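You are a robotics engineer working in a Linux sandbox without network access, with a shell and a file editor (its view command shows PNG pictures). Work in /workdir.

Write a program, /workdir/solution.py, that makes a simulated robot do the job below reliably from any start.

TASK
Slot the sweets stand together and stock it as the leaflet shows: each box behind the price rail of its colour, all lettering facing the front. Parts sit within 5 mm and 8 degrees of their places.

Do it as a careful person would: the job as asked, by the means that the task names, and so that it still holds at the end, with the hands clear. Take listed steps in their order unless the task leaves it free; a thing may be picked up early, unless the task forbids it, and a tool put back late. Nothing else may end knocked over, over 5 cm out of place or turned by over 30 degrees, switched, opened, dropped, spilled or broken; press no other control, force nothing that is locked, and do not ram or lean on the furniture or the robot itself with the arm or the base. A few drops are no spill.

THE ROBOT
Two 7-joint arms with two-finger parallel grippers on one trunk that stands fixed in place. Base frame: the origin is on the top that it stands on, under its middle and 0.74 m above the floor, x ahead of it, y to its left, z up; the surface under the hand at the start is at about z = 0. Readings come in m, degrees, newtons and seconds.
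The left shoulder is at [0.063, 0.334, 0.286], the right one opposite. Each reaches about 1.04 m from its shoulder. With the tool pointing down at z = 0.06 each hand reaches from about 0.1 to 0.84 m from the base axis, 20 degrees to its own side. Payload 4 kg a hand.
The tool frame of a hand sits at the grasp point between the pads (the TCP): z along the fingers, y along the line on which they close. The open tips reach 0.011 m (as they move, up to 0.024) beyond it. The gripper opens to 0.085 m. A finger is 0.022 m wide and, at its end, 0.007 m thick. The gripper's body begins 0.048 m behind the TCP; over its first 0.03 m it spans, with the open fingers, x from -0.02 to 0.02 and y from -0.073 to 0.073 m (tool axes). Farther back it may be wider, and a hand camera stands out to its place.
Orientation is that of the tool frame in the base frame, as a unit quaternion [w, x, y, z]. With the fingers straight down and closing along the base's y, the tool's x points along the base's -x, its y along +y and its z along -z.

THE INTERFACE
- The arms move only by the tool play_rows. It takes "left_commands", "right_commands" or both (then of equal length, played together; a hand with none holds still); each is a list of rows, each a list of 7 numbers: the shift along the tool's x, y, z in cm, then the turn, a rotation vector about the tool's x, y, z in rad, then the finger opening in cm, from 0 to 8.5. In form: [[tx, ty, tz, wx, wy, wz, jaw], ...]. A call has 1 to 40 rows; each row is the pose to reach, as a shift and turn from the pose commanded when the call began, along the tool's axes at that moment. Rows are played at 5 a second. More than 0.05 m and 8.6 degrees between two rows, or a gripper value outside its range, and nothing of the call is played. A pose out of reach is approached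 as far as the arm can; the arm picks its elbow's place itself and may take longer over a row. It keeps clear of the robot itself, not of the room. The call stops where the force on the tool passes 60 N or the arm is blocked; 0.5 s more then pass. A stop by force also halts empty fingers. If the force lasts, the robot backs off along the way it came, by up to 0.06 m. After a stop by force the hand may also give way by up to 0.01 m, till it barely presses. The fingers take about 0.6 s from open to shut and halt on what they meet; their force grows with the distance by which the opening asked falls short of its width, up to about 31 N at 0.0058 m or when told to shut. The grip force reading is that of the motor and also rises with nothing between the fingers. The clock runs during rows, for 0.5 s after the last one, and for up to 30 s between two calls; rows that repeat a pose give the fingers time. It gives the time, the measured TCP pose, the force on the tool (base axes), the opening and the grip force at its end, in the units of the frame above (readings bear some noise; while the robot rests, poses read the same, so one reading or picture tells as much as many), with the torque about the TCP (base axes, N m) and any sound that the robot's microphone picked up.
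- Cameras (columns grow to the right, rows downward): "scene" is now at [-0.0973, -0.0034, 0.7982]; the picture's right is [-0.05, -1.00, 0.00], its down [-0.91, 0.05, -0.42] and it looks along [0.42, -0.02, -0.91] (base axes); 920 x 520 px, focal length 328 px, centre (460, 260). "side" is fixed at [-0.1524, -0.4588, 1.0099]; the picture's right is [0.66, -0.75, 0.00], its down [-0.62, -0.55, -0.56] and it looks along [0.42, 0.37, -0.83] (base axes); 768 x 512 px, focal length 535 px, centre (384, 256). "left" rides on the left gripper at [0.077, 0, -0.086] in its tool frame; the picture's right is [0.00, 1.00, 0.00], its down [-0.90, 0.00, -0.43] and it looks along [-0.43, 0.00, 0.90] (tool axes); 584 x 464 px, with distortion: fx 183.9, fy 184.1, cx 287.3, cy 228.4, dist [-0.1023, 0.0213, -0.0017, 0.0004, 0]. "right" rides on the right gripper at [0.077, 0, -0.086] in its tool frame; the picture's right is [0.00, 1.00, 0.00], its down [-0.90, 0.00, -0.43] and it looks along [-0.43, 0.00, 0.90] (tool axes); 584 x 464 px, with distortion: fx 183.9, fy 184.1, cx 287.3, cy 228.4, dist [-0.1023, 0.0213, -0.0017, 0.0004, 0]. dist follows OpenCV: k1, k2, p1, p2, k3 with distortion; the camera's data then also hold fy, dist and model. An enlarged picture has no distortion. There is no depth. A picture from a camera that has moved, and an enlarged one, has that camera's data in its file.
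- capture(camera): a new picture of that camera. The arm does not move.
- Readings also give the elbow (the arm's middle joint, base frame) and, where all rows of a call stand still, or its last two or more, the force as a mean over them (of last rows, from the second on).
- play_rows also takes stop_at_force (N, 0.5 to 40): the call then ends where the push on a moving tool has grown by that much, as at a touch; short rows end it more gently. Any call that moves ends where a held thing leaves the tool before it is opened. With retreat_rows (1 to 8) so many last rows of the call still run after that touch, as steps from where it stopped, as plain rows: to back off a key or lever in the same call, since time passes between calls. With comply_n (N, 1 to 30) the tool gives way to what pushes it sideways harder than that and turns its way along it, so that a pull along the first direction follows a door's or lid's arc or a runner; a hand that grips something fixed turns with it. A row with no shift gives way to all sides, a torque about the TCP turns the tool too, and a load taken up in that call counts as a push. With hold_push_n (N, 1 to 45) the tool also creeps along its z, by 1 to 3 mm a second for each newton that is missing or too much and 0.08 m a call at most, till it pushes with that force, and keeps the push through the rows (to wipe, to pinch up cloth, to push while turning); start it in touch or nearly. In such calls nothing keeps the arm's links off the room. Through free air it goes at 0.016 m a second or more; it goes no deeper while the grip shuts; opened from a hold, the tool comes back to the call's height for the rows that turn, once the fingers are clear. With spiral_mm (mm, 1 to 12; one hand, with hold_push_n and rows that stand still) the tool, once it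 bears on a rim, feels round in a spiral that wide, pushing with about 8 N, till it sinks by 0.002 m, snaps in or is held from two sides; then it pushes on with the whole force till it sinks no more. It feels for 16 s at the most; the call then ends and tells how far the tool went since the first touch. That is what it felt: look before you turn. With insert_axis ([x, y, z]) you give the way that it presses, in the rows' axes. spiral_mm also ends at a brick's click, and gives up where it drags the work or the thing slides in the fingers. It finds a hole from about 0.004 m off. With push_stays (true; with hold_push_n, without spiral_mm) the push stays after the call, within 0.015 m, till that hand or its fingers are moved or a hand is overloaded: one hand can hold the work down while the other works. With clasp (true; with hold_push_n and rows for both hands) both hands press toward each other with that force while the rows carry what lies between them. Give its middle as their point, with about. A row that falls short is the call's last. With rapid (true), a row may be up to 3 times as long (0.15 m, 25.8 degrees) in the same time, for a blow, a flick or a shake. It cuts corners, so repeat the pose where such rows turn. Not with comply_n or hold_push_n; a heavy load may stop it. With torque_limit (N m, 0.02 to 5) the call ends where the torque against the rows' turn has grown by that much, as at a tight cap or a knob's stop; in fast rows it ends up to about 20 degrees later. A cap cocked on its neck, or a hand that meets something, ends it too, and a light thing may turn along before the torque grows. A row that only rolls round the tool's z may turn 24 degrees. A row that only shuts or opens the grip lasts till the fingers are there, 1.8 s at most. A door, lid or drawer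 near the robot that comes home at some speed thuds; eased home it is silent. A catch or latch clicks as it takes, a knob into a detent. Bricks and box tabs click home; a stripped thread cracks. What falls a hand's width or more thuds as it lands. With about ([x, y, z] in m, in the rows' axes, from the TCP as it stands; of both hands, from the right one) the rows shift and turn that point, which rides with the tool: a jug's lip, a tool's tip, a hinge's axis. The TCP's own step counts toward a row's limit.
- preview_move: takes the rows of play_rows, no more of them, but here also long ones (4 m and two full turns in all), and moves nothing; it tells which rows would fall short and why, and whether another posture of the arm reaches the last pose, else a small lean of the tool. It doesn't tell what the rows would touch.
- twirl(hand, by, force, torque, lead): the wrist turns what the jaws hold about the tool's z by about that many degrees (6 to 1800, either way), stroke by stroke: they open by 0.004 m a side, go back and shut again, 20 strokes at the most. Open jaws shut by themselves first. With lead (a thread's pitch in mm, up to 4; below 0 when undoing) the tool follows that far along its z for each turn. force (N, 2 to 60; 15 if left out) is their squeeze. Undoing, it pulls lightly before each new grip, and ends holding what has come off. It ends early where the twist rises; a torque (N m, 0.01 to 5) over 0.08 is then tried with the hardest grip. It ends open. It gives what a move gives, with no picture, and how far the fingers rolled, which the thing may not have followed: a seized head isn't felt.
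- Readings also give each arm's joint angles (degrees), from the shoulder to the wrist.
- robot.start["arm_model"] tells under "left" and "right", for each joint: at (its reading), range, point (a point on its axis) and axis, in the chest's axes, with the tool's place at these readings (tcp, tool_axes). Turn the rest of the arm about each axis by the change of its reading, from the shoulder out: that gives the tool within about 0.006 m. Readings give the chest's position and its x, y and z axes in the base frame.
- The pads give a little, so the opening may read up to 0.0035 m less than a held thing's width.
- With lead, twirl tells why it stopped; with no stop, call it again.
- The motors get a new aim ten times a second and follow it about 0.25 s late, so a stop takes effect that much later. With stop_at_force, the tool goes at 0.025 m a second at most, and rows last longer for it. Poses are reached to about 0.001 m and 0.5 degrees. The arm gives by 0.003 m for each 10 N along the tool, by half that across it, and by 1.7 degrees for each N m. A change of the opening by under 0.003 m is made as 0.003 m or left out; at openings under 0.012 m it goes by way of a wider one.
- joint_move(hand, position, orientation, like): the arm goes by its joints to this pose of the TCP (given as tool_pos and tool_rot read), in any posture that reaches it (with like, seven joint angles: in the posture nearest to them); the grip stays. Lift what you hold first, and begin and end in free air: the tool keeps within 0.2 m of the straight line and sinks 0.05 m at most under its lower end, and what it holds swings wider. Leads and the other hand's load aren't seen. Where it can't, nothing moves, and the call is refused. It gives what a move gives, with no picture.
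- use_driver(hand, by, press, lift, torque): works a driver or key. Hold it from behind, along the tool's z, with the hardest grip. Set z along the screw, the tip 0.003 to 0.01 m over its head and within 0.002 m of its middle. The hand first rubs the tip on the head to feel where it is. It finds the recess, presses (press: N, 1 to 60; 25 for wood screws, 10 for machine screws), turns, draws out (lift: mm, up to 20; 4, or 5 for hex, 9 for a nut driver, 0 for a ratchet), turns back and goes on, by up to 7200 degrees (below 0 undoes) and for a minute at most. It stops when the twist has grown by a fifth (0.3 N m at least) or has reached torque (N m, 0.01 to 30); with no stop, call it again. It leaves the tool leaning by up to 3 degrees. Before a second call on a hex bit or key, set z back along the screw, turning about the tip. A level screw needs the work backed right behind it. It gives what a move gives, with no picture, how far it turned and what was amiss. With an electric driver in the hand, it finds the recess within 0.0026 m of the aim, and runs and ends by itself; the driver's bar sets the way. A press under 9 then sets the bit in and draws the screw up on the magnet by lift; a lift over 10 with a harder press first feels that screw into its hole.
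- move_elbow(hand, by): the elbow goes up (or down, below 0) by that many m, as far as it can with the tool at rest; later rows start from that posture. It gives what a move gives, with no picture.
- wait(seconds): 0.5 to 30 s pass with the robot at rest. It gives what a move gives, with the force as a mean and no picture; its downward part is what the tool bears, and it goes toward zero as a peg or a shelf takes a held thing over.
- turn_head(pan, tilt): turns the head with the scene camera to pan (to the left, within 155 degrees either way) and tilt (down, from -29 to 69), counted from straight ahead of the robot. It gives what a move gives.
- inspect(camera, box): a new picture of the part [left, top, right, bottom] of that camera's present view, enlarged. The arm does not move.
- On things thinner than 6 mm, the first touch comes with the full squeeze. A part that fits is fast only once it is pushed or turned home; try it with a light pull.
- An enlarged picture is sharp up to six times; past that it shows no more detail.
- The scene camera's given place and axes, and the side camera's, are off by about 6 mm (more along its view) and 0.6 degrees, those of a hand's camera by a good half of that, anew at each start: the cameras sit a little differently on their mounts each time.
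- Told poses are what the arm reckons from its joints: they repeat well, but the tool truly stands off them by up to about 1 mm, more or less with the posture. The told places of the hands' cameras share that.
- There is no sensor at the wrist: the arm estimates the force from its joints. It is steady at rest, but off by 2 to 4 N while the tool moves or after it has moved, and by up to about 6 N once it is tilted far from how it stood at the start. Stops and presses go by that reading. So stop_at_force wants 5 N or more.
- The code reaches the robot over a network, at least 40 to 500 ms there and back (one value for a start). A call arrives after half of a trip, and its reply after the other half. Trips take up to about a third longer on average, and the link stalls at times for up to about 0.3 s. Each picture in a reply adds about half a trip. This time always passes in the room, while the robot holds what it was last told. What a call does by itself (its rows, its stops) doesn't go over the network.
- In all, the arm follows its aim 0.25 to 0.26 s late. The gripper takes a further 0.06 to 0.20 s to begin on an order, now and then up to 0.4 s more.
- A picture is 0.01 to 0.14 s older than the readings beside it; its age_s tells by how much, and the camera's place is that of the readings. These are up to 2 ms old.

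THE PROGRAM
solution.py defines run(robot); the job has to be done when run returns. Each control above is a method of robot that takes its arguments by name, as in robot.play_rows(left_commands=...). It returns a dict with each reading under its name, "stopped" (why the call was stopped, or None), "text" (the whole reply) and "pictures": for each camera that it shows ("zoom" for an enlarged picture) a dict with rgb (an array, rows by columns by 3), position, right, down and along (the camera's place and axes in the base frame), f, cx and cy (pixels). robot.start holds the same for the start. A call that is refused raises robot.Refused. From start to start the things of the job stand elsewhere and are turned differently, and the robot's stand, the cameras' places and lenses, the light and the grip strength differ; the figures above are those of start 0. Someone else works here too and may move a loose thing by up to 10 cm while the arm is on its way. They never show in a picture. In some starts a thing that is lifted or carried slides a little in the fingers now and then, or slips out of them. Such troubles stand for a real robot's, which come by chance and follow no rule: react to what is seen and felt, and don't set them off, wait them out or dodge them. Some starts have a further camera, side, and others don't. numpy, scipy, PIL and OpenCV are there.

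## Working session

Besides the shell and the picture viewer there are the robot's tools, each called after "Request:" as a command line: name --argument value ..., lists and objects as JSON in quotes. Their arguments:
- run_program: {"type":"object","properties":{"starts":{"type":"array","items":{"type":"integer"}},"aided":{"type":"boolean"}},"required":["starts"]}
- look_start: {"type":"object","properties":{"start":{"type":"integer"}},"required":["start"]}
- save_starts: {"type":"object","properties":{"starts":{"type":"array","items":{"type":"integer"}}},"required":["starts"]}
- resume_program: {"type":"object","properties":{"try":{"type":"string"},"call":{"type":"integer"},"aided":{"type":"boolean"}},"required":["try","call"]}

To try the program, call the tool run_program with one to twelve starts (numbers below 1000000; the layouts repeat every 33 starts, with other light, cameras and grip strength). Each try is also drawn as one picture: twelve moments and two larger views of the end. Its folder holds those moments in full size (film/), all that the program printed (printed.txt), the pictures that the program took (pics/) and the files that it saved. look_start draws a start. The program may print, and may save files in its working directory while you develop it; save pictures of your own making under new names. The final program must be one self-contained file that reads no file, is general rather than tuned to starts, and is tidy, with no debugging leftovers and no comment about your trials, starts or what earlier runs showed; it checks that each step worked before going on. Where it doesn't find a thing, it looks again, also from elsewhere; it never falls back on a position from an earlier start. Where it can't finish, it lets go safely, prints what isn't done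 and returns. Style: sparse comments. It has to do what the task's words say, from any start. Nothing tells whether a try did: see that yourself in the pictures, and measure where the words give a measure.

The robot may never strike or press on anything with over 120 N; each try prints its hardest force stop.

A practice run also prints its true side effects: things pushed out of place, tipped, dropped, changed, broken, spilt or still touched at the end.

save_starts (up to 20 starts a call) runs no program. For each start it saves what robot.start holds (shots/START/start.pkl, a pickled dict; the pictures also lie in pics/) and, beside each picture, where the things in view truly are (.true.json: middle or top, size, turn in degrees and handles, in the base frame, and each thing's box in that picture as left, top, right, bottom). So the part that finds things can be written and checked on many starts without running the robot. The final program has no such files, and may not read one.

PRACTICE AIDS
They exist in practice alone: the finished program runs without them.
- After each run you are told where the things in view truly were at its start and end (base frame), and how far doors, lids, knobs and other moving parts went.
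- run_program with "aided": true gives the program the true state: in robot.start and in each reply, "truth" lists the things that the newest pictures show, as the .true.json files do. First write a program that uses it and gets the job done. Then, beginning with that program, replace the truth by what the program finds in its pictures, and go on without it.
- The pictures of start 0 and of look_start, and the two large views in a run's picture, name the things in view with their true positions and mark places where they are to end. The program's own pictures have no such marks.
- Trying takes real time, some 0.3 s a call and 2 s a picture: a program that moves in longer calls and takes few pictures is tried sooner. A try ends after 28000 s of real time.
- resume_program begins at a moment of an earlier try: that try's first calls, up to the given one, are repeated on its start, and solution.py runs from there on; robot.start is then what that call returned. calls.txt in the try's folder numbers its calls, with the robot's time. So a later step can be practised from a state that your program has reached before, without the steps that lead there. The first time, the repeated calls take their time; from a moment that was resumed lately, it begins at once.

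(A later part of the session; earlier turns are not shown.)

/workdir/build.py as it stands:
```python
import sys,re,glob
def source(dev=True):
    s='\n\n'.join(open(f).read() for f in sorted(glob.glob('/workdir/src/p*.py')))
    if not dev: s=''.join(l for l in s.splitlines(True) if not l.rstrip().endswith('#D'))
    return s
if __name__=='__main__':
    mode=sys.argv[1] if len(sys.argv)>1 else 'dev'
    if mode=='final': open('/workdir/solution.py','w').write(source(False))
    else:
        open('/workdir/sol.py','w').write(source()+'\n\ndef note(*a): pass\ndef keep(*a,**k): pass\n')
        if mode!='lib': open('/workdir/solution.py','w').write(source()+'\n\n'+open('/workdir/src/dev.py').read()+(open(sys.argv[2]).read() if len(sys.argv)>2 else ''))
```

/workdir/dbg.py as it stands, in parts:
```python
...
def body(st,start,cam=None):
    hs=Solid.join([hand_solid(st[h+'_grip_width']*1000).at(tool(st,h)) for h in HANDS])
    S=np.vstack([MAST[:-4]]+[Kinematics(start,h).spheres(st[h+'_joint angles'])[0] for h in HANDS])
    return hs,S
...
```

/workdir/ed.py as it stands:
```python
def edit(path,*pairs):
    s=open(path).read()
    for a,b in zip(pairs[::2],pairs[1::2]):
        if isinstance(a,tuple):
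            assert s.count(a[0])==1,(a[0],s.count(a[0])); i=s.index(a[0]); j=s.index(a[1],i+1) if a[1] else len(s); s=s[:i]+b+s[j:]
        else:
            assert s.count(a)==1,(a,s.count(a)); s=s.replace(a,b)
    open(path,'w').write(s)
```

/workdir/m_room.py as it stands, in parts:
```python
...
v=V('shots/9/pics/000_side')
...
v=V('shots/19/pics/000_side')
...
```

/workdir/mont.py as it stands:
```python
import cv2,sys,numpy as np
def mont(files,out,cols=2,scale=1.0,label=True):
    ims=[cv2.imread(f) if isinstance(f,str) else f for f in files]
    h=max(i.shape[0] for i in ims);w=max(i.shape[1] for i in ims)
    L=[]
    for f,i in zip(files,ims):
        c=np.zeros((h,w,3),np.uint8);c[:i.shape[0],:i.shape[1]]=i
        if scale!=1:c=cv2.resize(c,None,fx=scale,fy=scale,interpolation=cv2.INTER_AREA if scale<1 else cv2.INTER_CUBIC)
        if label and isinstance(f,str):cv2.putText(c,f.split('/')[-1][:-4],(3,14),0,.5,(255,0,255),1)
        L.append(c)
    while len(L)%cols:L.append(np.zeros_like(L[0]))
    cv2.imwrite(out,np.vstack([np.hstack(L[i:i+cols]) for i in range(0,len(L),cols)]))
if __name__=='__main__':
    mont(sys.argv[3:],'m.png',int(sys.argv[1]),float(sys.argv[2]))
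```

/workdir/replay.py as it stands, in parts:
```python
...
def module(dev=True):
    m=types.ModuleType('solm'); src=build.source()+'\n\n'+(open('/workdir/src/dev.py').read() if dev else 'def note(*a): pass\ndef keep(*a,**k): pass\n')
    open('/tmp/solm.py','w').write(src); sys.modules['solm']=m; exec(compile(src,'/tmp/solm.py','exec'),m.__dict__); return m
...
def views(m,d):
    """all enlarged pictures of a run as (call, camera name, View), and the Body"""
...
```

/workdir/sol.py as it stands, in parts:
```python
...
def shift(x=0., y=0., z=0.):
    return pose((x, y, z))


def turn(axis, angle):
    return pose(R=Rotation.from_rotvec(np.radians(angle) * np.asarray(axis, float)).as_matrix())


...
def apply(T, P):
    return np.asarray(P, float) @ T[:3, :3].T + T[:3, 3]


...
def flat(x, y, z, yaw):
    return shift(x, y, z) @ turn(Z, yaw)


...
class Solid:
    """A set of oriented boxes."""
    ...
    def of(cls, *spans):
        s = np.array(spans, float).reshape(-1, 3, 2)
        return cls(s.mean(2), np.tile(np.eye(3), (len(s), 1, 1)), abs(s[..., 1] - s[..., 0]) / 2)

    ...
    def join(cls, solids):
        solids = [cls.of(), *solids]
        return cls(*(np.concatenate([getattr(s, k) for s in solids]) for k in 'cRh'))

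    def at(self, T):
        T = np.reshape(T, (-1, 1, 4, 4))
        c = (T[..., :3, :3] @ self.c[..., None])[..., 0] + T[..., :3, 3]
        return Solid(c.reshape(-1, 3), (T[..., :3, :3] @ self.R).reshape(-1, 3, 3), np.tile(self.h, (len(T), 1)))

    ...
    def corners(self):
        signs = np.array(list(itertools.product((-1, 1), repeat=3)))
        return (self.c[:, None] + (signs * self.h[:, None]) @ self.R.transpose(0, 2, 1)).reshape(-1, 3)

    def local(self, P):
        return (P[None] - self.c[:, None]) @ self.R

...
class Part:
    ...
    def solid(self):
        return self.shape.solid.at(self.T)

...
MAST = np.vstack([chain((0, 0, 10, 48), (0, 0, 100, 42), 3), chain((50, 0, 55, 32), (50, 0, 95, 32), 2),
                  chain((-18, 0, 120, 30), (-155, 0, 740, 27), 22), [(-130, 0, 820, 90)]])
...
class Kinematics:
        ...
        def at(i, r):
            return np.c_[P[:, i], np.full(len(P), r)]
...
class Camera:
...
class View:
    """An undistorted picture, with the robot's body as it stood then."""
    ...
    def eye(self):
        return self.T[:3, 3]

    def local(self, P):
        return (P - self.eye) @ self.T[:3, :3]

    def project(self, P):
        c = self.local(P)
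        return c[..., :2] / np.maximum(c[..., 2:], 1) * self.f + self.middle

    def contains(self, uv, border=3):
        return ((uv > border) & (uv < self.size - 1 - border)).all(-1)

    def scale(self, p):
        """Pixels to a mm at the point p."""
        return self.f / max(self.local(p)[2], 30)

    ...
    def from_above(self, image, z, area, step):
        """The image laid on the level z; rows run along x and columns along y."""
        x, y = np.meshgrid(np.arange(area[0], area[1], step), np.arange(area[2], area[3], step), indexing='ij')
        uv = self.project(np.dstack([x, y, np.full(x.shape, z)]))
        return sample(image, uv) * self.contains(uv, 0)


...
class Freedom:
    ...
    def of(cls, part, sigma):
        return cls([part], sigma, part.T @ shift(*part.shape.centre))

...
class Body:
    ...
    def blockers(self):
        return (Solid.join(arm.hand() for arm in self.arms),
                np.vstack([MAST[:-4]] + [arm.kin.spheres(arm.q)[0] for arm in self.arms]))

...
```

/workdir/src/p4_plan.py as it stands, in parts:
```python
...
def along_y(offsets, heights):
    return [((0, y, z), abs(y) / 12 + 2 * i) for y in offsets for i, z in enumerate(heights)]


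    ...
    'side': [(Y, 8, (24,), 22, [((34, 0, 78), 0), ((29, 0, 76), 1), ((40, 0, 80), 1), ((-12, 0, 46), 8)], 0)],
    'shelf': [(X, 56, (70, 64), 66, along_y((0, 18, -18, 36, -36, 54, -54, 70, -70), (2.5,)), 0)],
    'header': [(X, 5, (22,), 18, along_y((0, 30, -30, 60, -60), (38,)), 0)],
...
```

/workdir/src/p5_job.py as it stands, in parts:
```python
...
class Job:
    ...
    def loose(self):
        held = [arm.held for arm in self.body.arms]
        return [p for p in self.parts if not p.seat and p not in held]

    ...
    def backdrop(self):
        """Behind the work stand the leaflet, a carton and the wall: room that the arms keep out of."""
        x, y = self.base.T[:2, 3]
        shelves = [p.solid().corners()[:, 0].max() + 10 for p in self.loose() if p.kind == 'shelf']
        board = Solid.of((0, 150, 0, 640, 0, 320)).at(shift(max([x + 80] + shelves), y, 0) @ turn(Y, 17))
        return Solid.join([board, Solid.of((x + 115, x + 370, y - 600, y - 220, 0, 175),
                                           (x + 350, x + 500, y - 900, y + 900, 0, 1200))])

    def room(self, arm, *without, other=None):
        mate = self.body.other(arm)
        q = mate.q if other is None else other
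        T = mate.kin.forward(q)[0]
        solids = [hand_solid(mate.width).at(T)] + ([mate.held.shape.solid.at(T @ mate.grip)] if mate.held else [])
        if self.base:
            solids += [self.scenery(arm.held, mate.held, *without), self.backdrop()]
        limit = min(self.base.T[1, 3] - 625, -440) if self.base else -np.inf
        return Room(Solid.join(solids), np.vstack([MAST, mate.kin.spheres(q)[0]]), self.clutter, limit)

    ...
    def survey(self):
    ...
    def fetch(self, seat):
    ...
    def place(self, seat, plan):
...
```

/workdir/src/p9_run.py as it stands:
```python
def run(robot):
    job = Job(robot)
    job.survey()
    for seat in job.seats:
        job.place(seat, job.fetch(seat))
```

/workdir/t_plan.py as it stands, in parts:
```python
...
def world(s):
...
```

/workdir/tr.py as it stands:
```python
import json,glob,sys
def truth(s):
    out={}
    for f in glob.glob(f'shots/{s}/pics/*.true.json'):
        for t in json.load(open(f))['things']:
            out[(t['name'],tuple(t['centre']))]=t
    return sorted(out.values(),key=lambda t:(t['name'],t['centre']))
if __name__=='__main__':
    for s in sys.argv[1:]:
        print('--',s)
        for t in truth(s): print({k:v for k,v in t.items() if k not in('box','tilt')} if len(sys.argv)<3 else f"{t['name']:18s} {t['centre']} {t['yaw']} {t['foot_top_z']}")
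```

View /workdir/m.png

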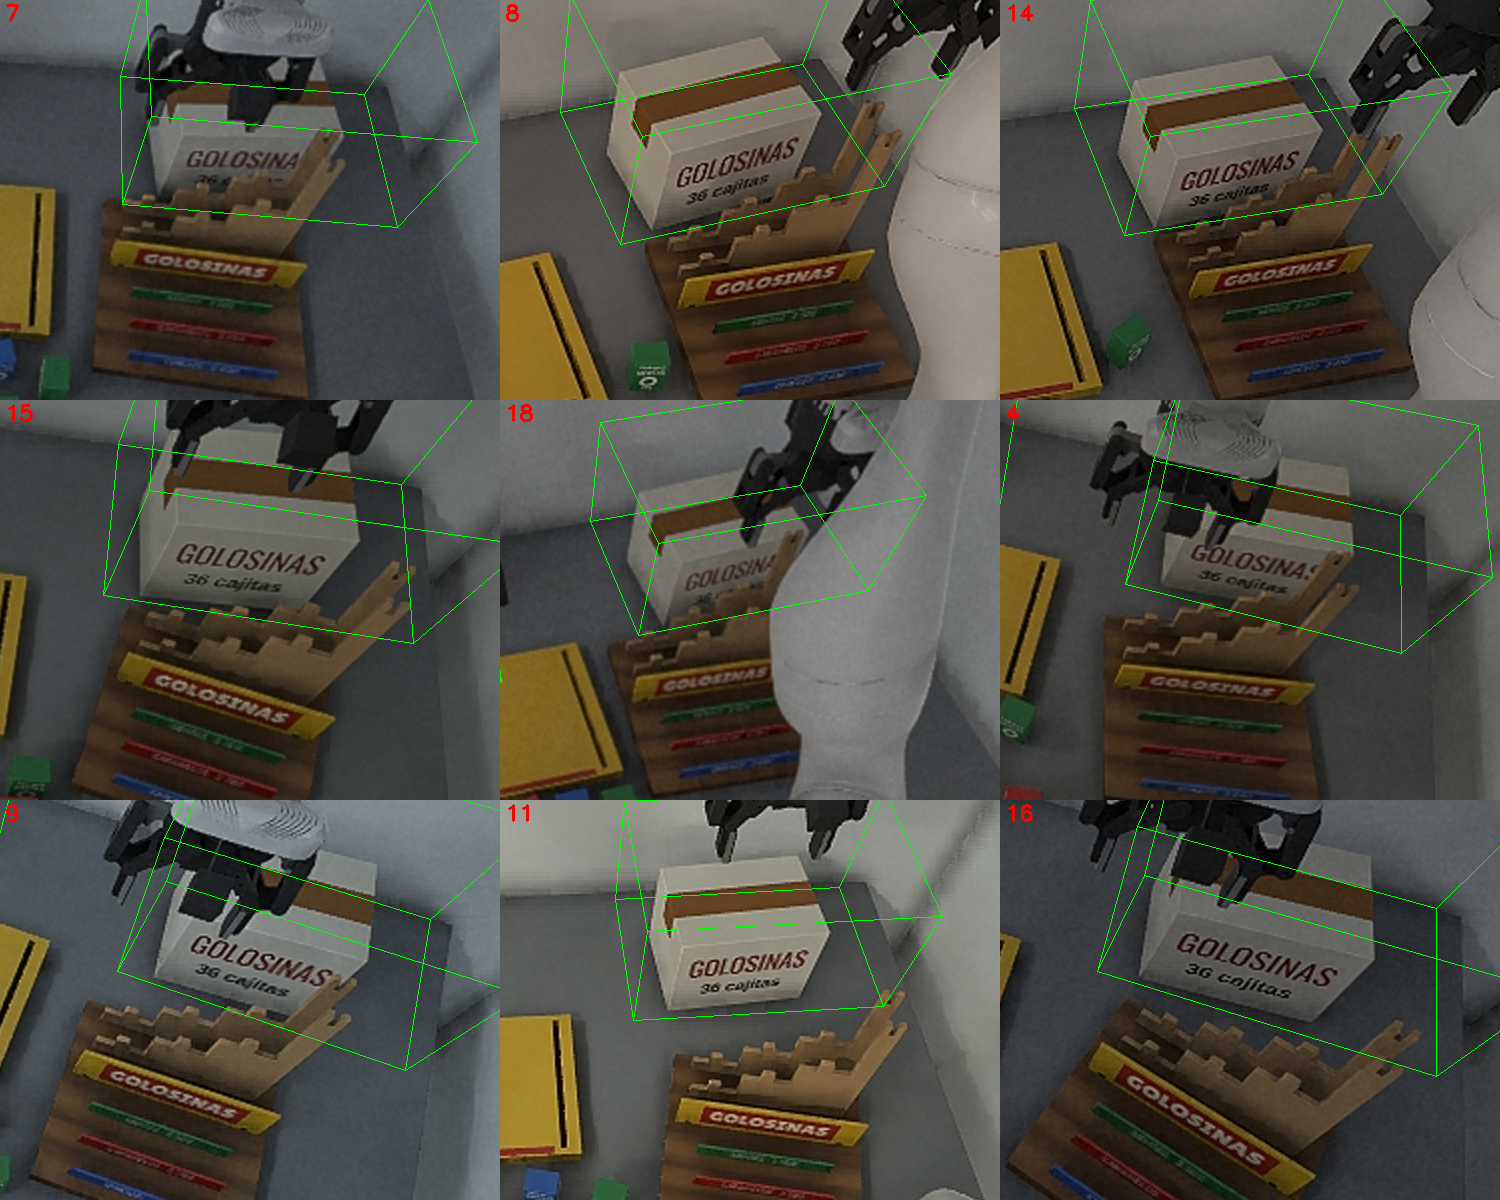

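```bash
cd /workdir && cat > t_cart2.py <<'E'
from t_plan import *
from scipy.optimize import least_squares
def fit(s,pts):
    job=world(s); st=job.body.robot.start; pic=st['pictures']['scene']; v=View(pic,Camera(pic),*job.body.blockers())
    x,y=job.base.T[:2,3]
    c=v.project(np.array([x+100,y-380,50.]))*2; x0=int(np.clip(c[0]-250,0,1340)); y0=int(np.clip(c[1]-200,0,640))
    def f(p):
        T=flat(p[0]+x,p[1]+y,0,p[2])
        return np.ravel([v.project(apply(T,np.multiply(k,p[3:6])))*2+.5-(x0,y0)-uv for k,uv in pts])
    r=least_squares(f,[130,-280,0,140,200,120]); print(s,r.x,np.abs(r.fun).max())
fit(8,[((0,0,0),(155,228)),((0,0,1),(157,160)),((0,-1,1),(320,113)),((1,-1,1),(266,37)),((1,0,1),(120,73)),((1,0,0),(108,138))])
fit(11,[((0,0,0),(168,210)),((0,0,1),(179,148)),((0,-1,1),(330,131)),((1,-1,1),(300,57)),((1,0,1),(160,69)),((0,-1,0),(307,199))])
fit(16,[((0,0,0),(140,170)),((0,-1,0),(318,221)),((0,-1,1),(372,147)),((0,0,1),(180,97))])
E
python3 t_cart2.py; cat m_room.py | head -30
```

```text
8 [ 141.5 -269.7    2.5  156.5  210.   111.5] 8.773446055434306
11 [ 132.5 -271.9    3.1  152.9  210.4  127.6] 4.3645777264130174
16 [  138.4  -266.      1.7 -1917.9   199.    133.8] 5.8788153315611
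from meas import *
from mont import mont
from m_hand import grid
import sys
ims=[]
for s in (9,19,12,0):
    v=V(f'shots/{s}/pics/000_scene')
    im=rectify(v,[.95,.95,0],[0,-1,0],[-1,0,0],(1.95,1.2),.0022)
    for y in np.arange(-.9,.91,.1):
        u=int((.95-y)/.0022); cv2.line(im,(u,0),(u,6),(0,255,255)); cv2.putText(im,'%.1f'%y,(u-10,18),0,.35,(0,0,255))
        for x in np.arange(-.2,.91,.1): cv2.circle(im,(u,int((.95-x)/.0022)),1,(0,255,255),-1); cv2.putText(im,'%.1f'%x,(0,int((.95-x)/.0022)),0,.35,(0,0,255))
    ims.append(im)
mont(ims,'m.png',2)
def tri(s,a,b):
    A=V(f'shots/{s}/pics/000_scene');B=V(f'shots/{s}/pics/000_side'); d1=A.ray(np.array(a))[0];d2=B.ray(np.array(b))[0]
    t=np.linalg.lstsq(np.c_[d1,-d2],B.p-A.p,rcond=None)[0]; return np.round((A.p+d1*t[0])*1000),np.round((B.p+d2*t[1])*1000)
k=1/.95
def S(u,v,row): return (u*k,(v-494*row)*k)
def D(u,v,row): return ((u-874)*k,(v-494*row)*k)
print('mast tip',tri(19,S(381,844,1),D(1250,864,1)),tri(19,S(357,855,1),D(1232,880,1)))
print('carton',tri(19,S(411,560,1),D(1227,567,1)),tri(19,S(439,590,1),D(1268,592,1)))
print('leaflet',tri(19,S(289,560,1),D(1115,585,1)),tri(19,S(340,674,1),D(1162,693,1)))
print('leaflet9',tri(9,S(416,140,0),D(1143,285,0)))
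v=V('shots/9/pics/000_side')
print('pole',v.back(np.array([D(1363,108,0),D(1400,5,0),D(1308,160,0),D(1318,183,0)]),[0,0,0],(0,1,0))*1000)
v=V('shots/19/pics/000_side')
print('pole',v.back(np.array([D(1290,910,1),D(1530,858,1),D(1600,820,1),D(1304,940,1)]),[0,0,0],(0,1,0))*1000)
v=V('shots/9/pics/000_side'); print('leaf',v.back(np.array([D(1143,285,0),D(1078,485,0),D(946,481,0)]),0)*1000, v.p, v.ray(np.array(D(891,369,0))))
v=V('runs/004_start7/pics/046_zoom'); print((v.back(np.array([[135,272],[455,274],[482,0],[108,0]]),.016)-[.412,-.248,0])@Rz(-4)*1000)
v=V('runs/004_start7/pics/059_zoom'); print((v.back(np.array([[1347-1168,1050-924],[1519-1168,1255-924],[1744-1168,1112-924]]),.016)-[.412,-.248,0])@Rz(-4)*1000)
```

```bash
cd /workdir && cat > t_top.py <<'E'
from t_plan import *
from mont import mont
ims=[]
for s in map(int,sys.argv[1:]):
    job=world(s); st=job.body.robot.start; pic=st['pictures']['scene']; v=View(pic,Camera(pic),*job.body.blockers())
    x,y=job.base.T[:2,3]
    im=v.from_above(v.rgb.transpose(2,0,1)[0],0,(x-350,x+400,y-100,y+800),1.8)
    im=np.dstack([v.from_above(np.ascontiguousarray(v.rgb[...,c]),0,(x-350,x+400,y-100,y+800),1.8) for c in (2,1,0)])
    im=np.clip(im*110,0,255).astype(np.uint8)[::-1,::-1].copy()
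    for dx in range(-300,400,50):
        for dy in range(0,800,100):
            cv2.circle(im,(int((800-dy)/1.8),int((400-dx)/1.8)),1+(dx%100==0),(0,0,255) if dx else (255,0,0),-1)
    cv2.putText(im,str(s),(5,20),0,.7,(0,0,255),2); ims.append(im)
mont(ims,'m.png',3)
E
python3 t_top.py 0 6 13 1 17 9 15 4 2
```

```text
(no output)
```

View /workdir/m.png

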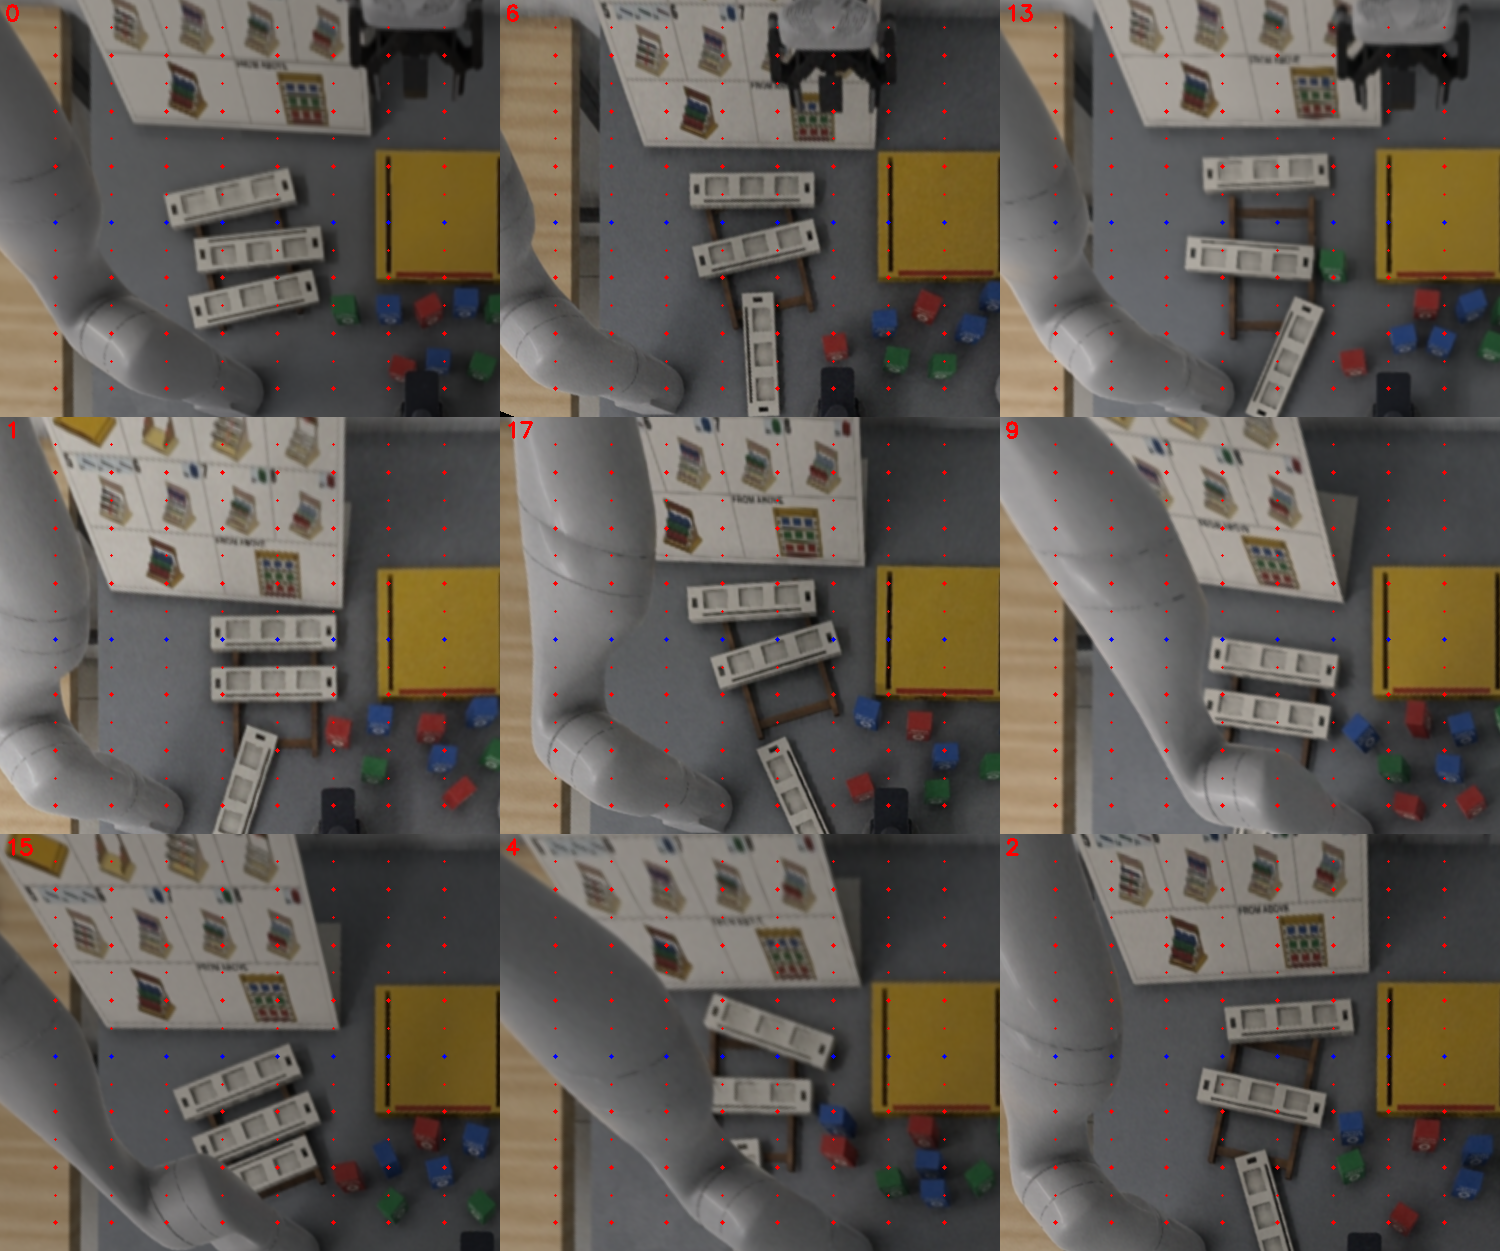

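```bash
cd /workdir && cat > t_mast.py <<'E'
import replay,sys,os,cv2,numpy as np
from mont import mont
m=replay.module(False); ims=[]
for d in ('runs/007_start0','runs/007_start4'):
  V,body=replay.views(m,d)
  for n,c,v in V:
    if c=='scene': continue
    uv=v.project(np.array([40.,0,60]))
    if not v.contains(uv,20) or v.local(np.array([40.,0,60]))[2]<50: continue
    im=np.clip(v.rgb[...,::-1]*130,0,255).astype(np.uint8)
    for s in m.MAST[:8]:
        cv2.circle(im,tuple(np.int32(v.project(s[:3]))),int(s[3]*v.scale(s[:3])),(0,255,0),1)
    r=int(130*v.scale(np.array([40.,0,60]))); x0,y0=np.int32(uv)-r
    im=cv2.copyMakeBorder(im,600,600,600,600,0)[y0+600:y0+600+2*r,x0+600:x0+600+2*r]
    ims.append(cv2.resize(im,(480,480),interpolation=cv2.INTER_CUBIC)); print(d,n,c,v.eye.round())
mont(ims,'m.png',3)
E
python3 t_mast.py
```

```text
runs/007_start0 13 left [146. 329. 474.]
runs/007_start4 29 right [ 217. -229.  473.]
```

View /workdir/m.png

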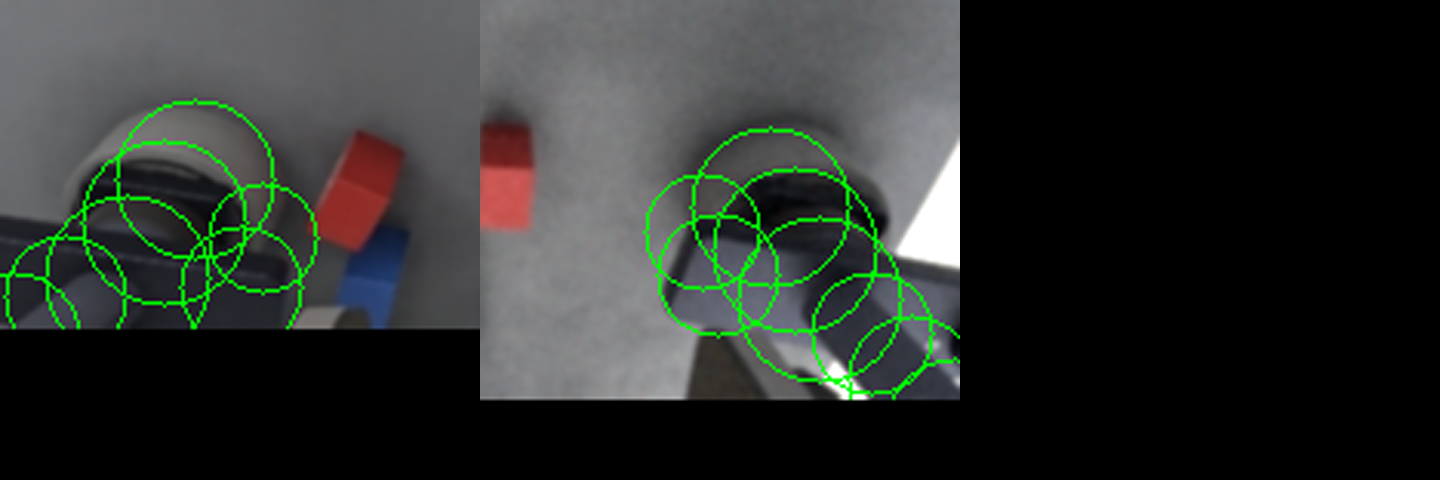

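```bash
cd /workdir && python3 - <<'E'
from ed import edit
edit('src/p5_job.py',("        shelves = [p.solid().corners()[:, 0].max() + 10","    def room(self"),
'''
        def behind(kind, least, gap):
            return max([x + least] + [p.solid().corners()[:, 0].max() + gap for p in self.loose() if p.kind == kind])
        board = Solid.of((0, 150, 130, 640, 0, 320)).at(shift(behind('shelf', 50, 28), y, 0) @ turn(Y, 18))
        return Solid.join([board, Solid.of((behind('side', 125, 56), x + 370, y - 520, y - 240, 0, 135),
                                           (x + 350, x + 500, y - 900, y + 900, 0, 1200))])

''')
edit('src/p4_plan.py',"along_y((0, 18, -18, 36, -36, 54, -54, 70, -70), (2.5,))","along_y((0, 18, -18, 36, -36, 54, -54, 70, -70), (2.5, 6.))")
open('src/p9_run.py','w').write('''def run(robot):
    job = Job(robot)
    job.survey()
    for seat in job.seats:
        job.place(seat, job.fetch(seat))
''')
E
python3 build.py dev && python3 t_plan.py 6 7 13 15 18
```

```text
6 cpu 9 travel 172 siR6/t15 siR13/t15 shL4 shR6 shR4 heR3 raR17/t15 raR13 raR23 boL6 boL7 boL2 boL3 boL11 boL1 boL6/t15 boL12/t15
7 cpu 8 travel 139 siR5/t15 siR4/t15 shR4/t15 shL4 shL9/t15 heL1 raL5 raL5 raL5 boR5 boR4 boR1 boR3 boR7/t15 boR1 boR4 boL7
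13 cpu 8 travel 155 siR6/t15 siR11/t15 shL5 shR7 shR4 heL6/t15 raL10/y20 raL8/t15 raL8/t15 boL6 boL4 boL1 boL2 boR6 boR1 boR4/t15 boL13/t30
15 cpu 11 travel 147 siR5/t15 siR4/t15 shL10 FAIL[middle shelf: no way to bring a white shelf to its place [195. 394.]] shR7/t15 heR4 raL8 raL5 raL5 boR6 boR5 boR3 boR6 boL6 boL1 boL5/t15 boR6
18 cpu 6 travel 145 siR6/t15 siR5/t15 shR2 shR1 shR2 heR1 raL12/t15 raR11 raR14 boR2 boL8 boL2 boL3 boL6 boL1 boL3 boL7/t15
```

Request:
run_program --starts '[2,10,16,12]'

```text
start 2: the program ran to its end; ended at 269 s after 157 calls; force stops 0; side effects: sweet shelf0 is still touched; picture: runs/008_start2/film.png
truly, at the start (base frame, m): stepped side middle [0.395, -0.47, 0.106], turned -69.0 degrees; stepped side middle [0.436, -0.454, 0.106], turned -69.0 degrees; white shelf middle [0.127, 0.172, 0.009], turned 16.0 degrees; red price rail middle [0.272, -0.516, 0.023], turned -69.0 degrees; toffee box middle [0.26, -0.104, 0.028], turned -93.0 degrees; toffee box middle [0.161, -0.277, 0.028], turned -59.0 degrees; toffee box middle [0.115, -0.066, 0.028], turned -124.0 degrees; white shelf middle [0.329, 0.181, 0.018], turned -102.0 degrees; green price rail middle [0.313, -0.501, 0.023], turned -69.0 degrees; mint box middle [0.272, -0.285, 0.028], turned -90.0 degrees; mint box middle [0.205, 0.024, 0.028], turned 112.0 degrees; mint box middle [0.221, -0.266, 0.028], turned -101.0 degrees; white shelf middle [0.467, 0.134, 0.013], turned -83.0 degrees; blue price rail middle [0.23, -0.532, 0.023], turned -69.0 degrees; gum box middle [0.271, 0.024, 0.028], turned -83.0 degrees; gum box middle [0.177, -0.176, 0.028], turned -101.0 degrees
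truly, at the end (base frame, m): stepped side middle [0.418, -0.236, 0.11], turned 0.0 degrees; stepped side middle [0.418, -0.042, 0.11], turned 0.0 degrees; white shelf middle [0.407, -0.138, 0.1], turned -90.0 degrees; red price rail middle [0.272, -0.516, 0.023], turned -69.0 degrees; toffee box middle [0.26, -0.104, 0.028], turned -93.0 degrees; toffee box middle [0.161, -0.277, 0.028], turned -59.0 degrees; toffee box middle [0.115, -0.066, 0.028], turned -124.0 degrees; white shelf middle [0.346, -0.14, 0.046], turned -90.0 degrees; green price rail middle [0.313, -0.501, 0.023], turned -69.0 degrees; mint box middle [0.272, -0.285, 0.028], turned -90.0 degrees; mint box middle [0.205, 0.024, 0.028], turned 112.0 degrees; mint box middle [0.221, -0.266, 0.028], turned -101.0 degrees; white shelf middle [0.467, 0.134, 0.013], turned -83.0 degrees; blue price rail middle [0.23, -0.532, 0.023], turned -69.0 degrees; gum box middle [0.271, 0.024, 0.028], turned -83.0 degrees; gum box middle [0.177, -0.176, 0.028], turned -101.0 degrees
Traceback (most recent call last):
  File "solution.py", line 1573, in run
    try: _run(_Rec(robot))
         ~~~~^^^^^^^^^^^^^
  File "solution.py", line 1533, in run
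    job.place(seat, job.fetch(seat))
    ~~~~~~~~~^^^^^^^^^^^^^^^^^^^^^^^
  File "solution.py", line 1504, in place
    self.insert(arm, seat, plan.lean)
    ~~~~~~~~~~~^^^^^^^^^^^^^^^^^^^^^^
  File "solution.py", line 1497, in insert
    raise Setback(f'the {seat.name} does not go in')
<run_path>.Setback: the middle shelf does not go in

sim 268 s, real 769 s, cpu 29

start 10: the program ran to its end; ended at 264 s after 215 calls; force stops 0; side effects: sweet shelf0 is still touched; picture: runs/008_start10/film.png
truly, at the start (base frame, m): stepped side middle [0.402, -0.385, 0.106], turned -84.0 degrees; stepped side middle [0.446, -0.38, 0.106], turned -84.0 degrees; white shelf middle [0.047, 0.156, 0.006], turned -159.0 degrees; red price rail middle [0.271, -0.4, 0.023], turned -84.0 degrees; toffee box middle [0.255, 0.002, 0.028], turned -90.0 degrees; toffee box middle [0.144, -0.186, 0.028], turned -99.0 degrees; toffee box middle [0.135, 0.033, 0.028], turned -77.0 degrees; white shelf middle [0.325, 0.277, 0.018], turned -100.0 degrees; green price rail middle [0.315, -0.395, 0.023], turned -84.0 degrees; mint box middle [0.316, -0.199, 0.028], turned -108.0 degrees; mint box middle [0.197, 0.101, 0.028], turned -81.0 degrees; mint box middle [0.249, -0.163, 0.028], turned -114.0 degrees; white shelf middle [0.414, 0.261, 0.018], turned -100.0 degrees; blue price rail middle [0.227, -0.404, 0.023], turned -84.0 degrees; gum box middle [0.271, 0.088, 0.028], turned -97.0 degrees; gum box middle [0.193, -0.061, 0.028], turned -113.0 degrees
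truly, at the end (base frame, m): stepped side middle [0.418, -0.139, 0.11], turned 0.0 degrees; stepped side middle [0.417, 0.059, 0.11], turned 0.0 degrees; white shelf middle [0.467, -0.042, 0.136], turned -90.0 degrees; red price rail middle [0.271, -0.4, 0.023], turned -84.0 degrees; toffee box middle [0.255, 0.002, 0.028], turned -90.0 degrees; toffee box middle [0.144, -0.186, 0.028], turned -99.0 degrees; toffee box middle [0.135, 0.033, 0.028], turned -77.0 degrees; white shelf middle [0.346, -0.04, 0.046], turned -90.0 degrees; green price rail middle [0.315, -0.395, 0.023], turned -84.0 degrees; mint box middle [0.316, -0.199, 0.028], turned -108.0 degrees; mint box middle [0.197, 0.101, 0.028], turned -81.0 degrees; mint box middle [0.249, -0.163, 0.028], turned -114.0 degrees; white shelf middle [0.406, -0.04, 0.082], turned -90.0 degrees; blue price rail middle [0.227, -0.404, 0.023], turned -84.0 degrees; gum box middle [0.271, 0.088, 0.028], turned -97.0 degrees; gum box middle [0.193, -0.061, 0.028], turned -113.0 degrees
Traceback (most recent call last):
  File "solution.py", line 1573, in run
    try: _run(_Rec(robot))
         ~~~~^^^^^^^^^^^^^
  File "solution.py", line 1533, in run
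    job.place(seat, job.fetch(seat))
    ~~~~~~~~~^^^^^^^^^^^^^^^^^^^^^^^
  File "solution.py", line 1504, in place
    self.insert(arm, seat, plan.lean)
    ~~~~~~~~~~~^^^^^^^^^^^^^^^^^^^^^^
  File "solution.py", line 1497, in insert
    raise Setback(f'the {seat.name} does not go in')
<run_path>.Setback: the top shelf does not go in

sim 264 s, real 774 s, cpu 32

start 16: the program ran to its end; ended at 397 s after 265 calls; force stops 0; side effects: none; picture: runs/008_start16/film.png
truly, at the start (base frame, m): stepped side middle [0.403, -0.197, 0.106], turned -107.0 degrees; stepped side middle [0.445, -0.21, 0.106], turned -107.0 degrees; white shelf middle [0.172, 0.541, 0.009], turned -39.0 degrees; red price rail middle [0.276, -0.159, 0.023], turned -107.0 degrees; toffee box middle [0.255, 0.207, 0.028], turned -89.0 degrees; toffee box middle [0.168, 0.019, 0.028], turned -75.0 degrees; toffee box middle [0.233, 0.345, 0.028], turned -176.0 degrees; white shelf middle [0.334, 0.494, 0.018], turned -89.0 degrees; green price rail middle [0.318, -0.171, 0.023], turned -107.0 degrees; mint box middle [0.255, 0.044, 0.028], turned -69.0 degrees; mint box middle [0.182, 0.239, 0.028], turned -83.0 degrees; mint box middle [0.199, 0.092, 0.028], turned -88.0 degrees; white shelf middle [0.424, 0.496, 0.018], turned -89.0 degrees; blue price rail middle [0.234, -0.146, 0.023], turned -107.0 degrees; gum box middle [0.254, 0.277, 0.028], turned -82.0 degrees; gum box middle [0.16, 0.164, 0.028], turned -93.0 degrees
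truly, at the end (base frame, m): stepped side middle [0.417, 0.062, 0.11], turned 0.0 degrees; stepped side middle [0.417, 0.258, 0.11], turned 0.0 degrees; white shelf middle [0.465, 0.16, 0.118], turned -90.0 degrees; red price rail middle [0.324, 0.16, 0.057], turned -90.0 degrees; toffee box middle [0.255, 0.207, 0.028], turned -89.0 degrees; toffee box middle [0.168, 0.019, 0.028], turned -75.0 degrees; toffee box middle [0.233, 0.345, 0.028], turned -176.0 degrees; white shelf middle [0.406, 0.16, 0.082], turned -90.0 degrees; green price rail middle [0.384, 0.159, 0.093], turned -90.0 degrees; mint box middle [0.255, 0.044, 0.028], turned -69.0 degrees; mint box middle [0.182, 0.239, 0.028], turned -83.0 degrees; mint box middle [0.199, 0.092, 0.028], turned -88.0 degrees; white shelf middle [0.345, 0.16, 0.046], turned -90.0 degrees; blue price rail middle [0.443, 0.16, 0.129], turned -90.0 degrees; gum box middle [0.254, 0.277, 0.028], turned -82.0 degrees; gum box middle [0.106, 0.166, 0.028], turned -96.0 degrees
Traceback (most recent call last):
  File "solution.py", line 1573, in run
    try: _run(_Rec(robot))
         ~~~~^^^^^^^^^^^^^
  File "solution.py", line 1533, in run
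    job.place(seat, job.fetch(seat))
                    ~~~~~~~~~^^^^^^
  File "solution.py", line 1377, in fetch
    raise Setback(f'the {part} is not where it was')
<run_path>.Setback: the blue box is not where it was

sim 396 s, real 1103 s, cpu 39

start 12: the program ran to its end; ended at 426 s after 302 calls; force stops 0; side effects: none; picture: runs/008_start12/film.png
truly, at the start (base frame, m): stepped side middle [0.344, -0.459, 0.106], turned -75.0 degrees; stepped side middle [0.387, -0.448, 0.106], turned -75.0 degrees; white shelf middle [0.136, 0.145, 0.009], turned -133.0 degrees; red price rail middle [0.216, -0.492, 0.023], turned -75.0 degrees; toffee box middle [0.26, -0.104, 0.028], turned -93.0 degrees; toffee box middle [0.138, -0.184, 0.028], turned -174.0 degrees; toffee box middle [0.167, -0.001, 0.028], turned -64.0 degrees; white shelf middle [0.308, 0.116, 0.017], turned 97.0 degrees; green price rail middle [0.259, -0.481, 0.023], turned -75.0 degrees; mint box middle [0.254, -0.235, 0.028], turned -108.0 degrees; mint box middle [0.139, -0.119, 0.028], turned -63.0 degrees; mint box middle [0.174, -0.241, 0.028], turned -118.0 degrees; white shelf middle [0.476, 0.127, 0.006], turned 99.0 degrees; blue price rail middle [0.174, -0.503, 0.023], turned -75.0 degrees; gum box middle [0.272, -0.044, 0.028], turned -84.0 degrees; gum box middle [0.212, -0.163, 0.028], turned -93.0 degrees
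truly, at the end (base frame, m): stepped side middle [0.417, -0.238, 0.11], turned 0.0 degrees; stepped side middle [0.418, -0.042, 0.11], turned 0.0 degrees; white shelf middle [0.345, -0.14, 0.046], turned -90.0 degrees; red price rail middle [0.324, -0.141, 0.057], turned -91.0 degrees; toffee box middle [0.26, -0.104, 0.028], turned -93.0 degrees; toffee box middle [0.138, -0.184, 0.028], turned -174.0 degrees; toffee box middle [0.167, -0.001, 0.028], turned -64.0 degrees; white shelf middle [0.406, -0.14, 0.082], turned -90.0 degrees; green price rail middle [0.384, -0.139, 0.093], turned -90.0 degrees; mint box middle [0.254, -0.235, 0.028], turned -108.0 degrees; mint box middle [0.139, -0.119, 0.028], turned -63.0 degrees; mint box middle [0.174, -0.241, 0.028], turned -118.0 degrees; white shelf middle [0.465, -0.14, 0.118], turned -90.0 degrees; blue price rail middle [0.444, -0.14, 0.129], turned -90.0 degrees; gum box middle [0.272, -0.044, 0.028], turned -84.0 degrees; gum box middle [0.471, -0.079, 0.146], turned -90.0 degrees
Traceback (most recent call last):
  File "solution.py", line 1573, in run
    try: _run(_Rec(robot))
         ~~~~^^^^^^^^^^^^^
  File "solution.py", line 1533, in run
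    job.place(seat, job.fetch(seat))
                    ~~~~~~~~~^^^^^^
  File "solution.py", line 1377, in fetch
    raise Setback(f'the {part} is not where it was')
<run_path>.Setback: the blue box is not where it was

sim 426 s, real 1261 s, cpu 44
```

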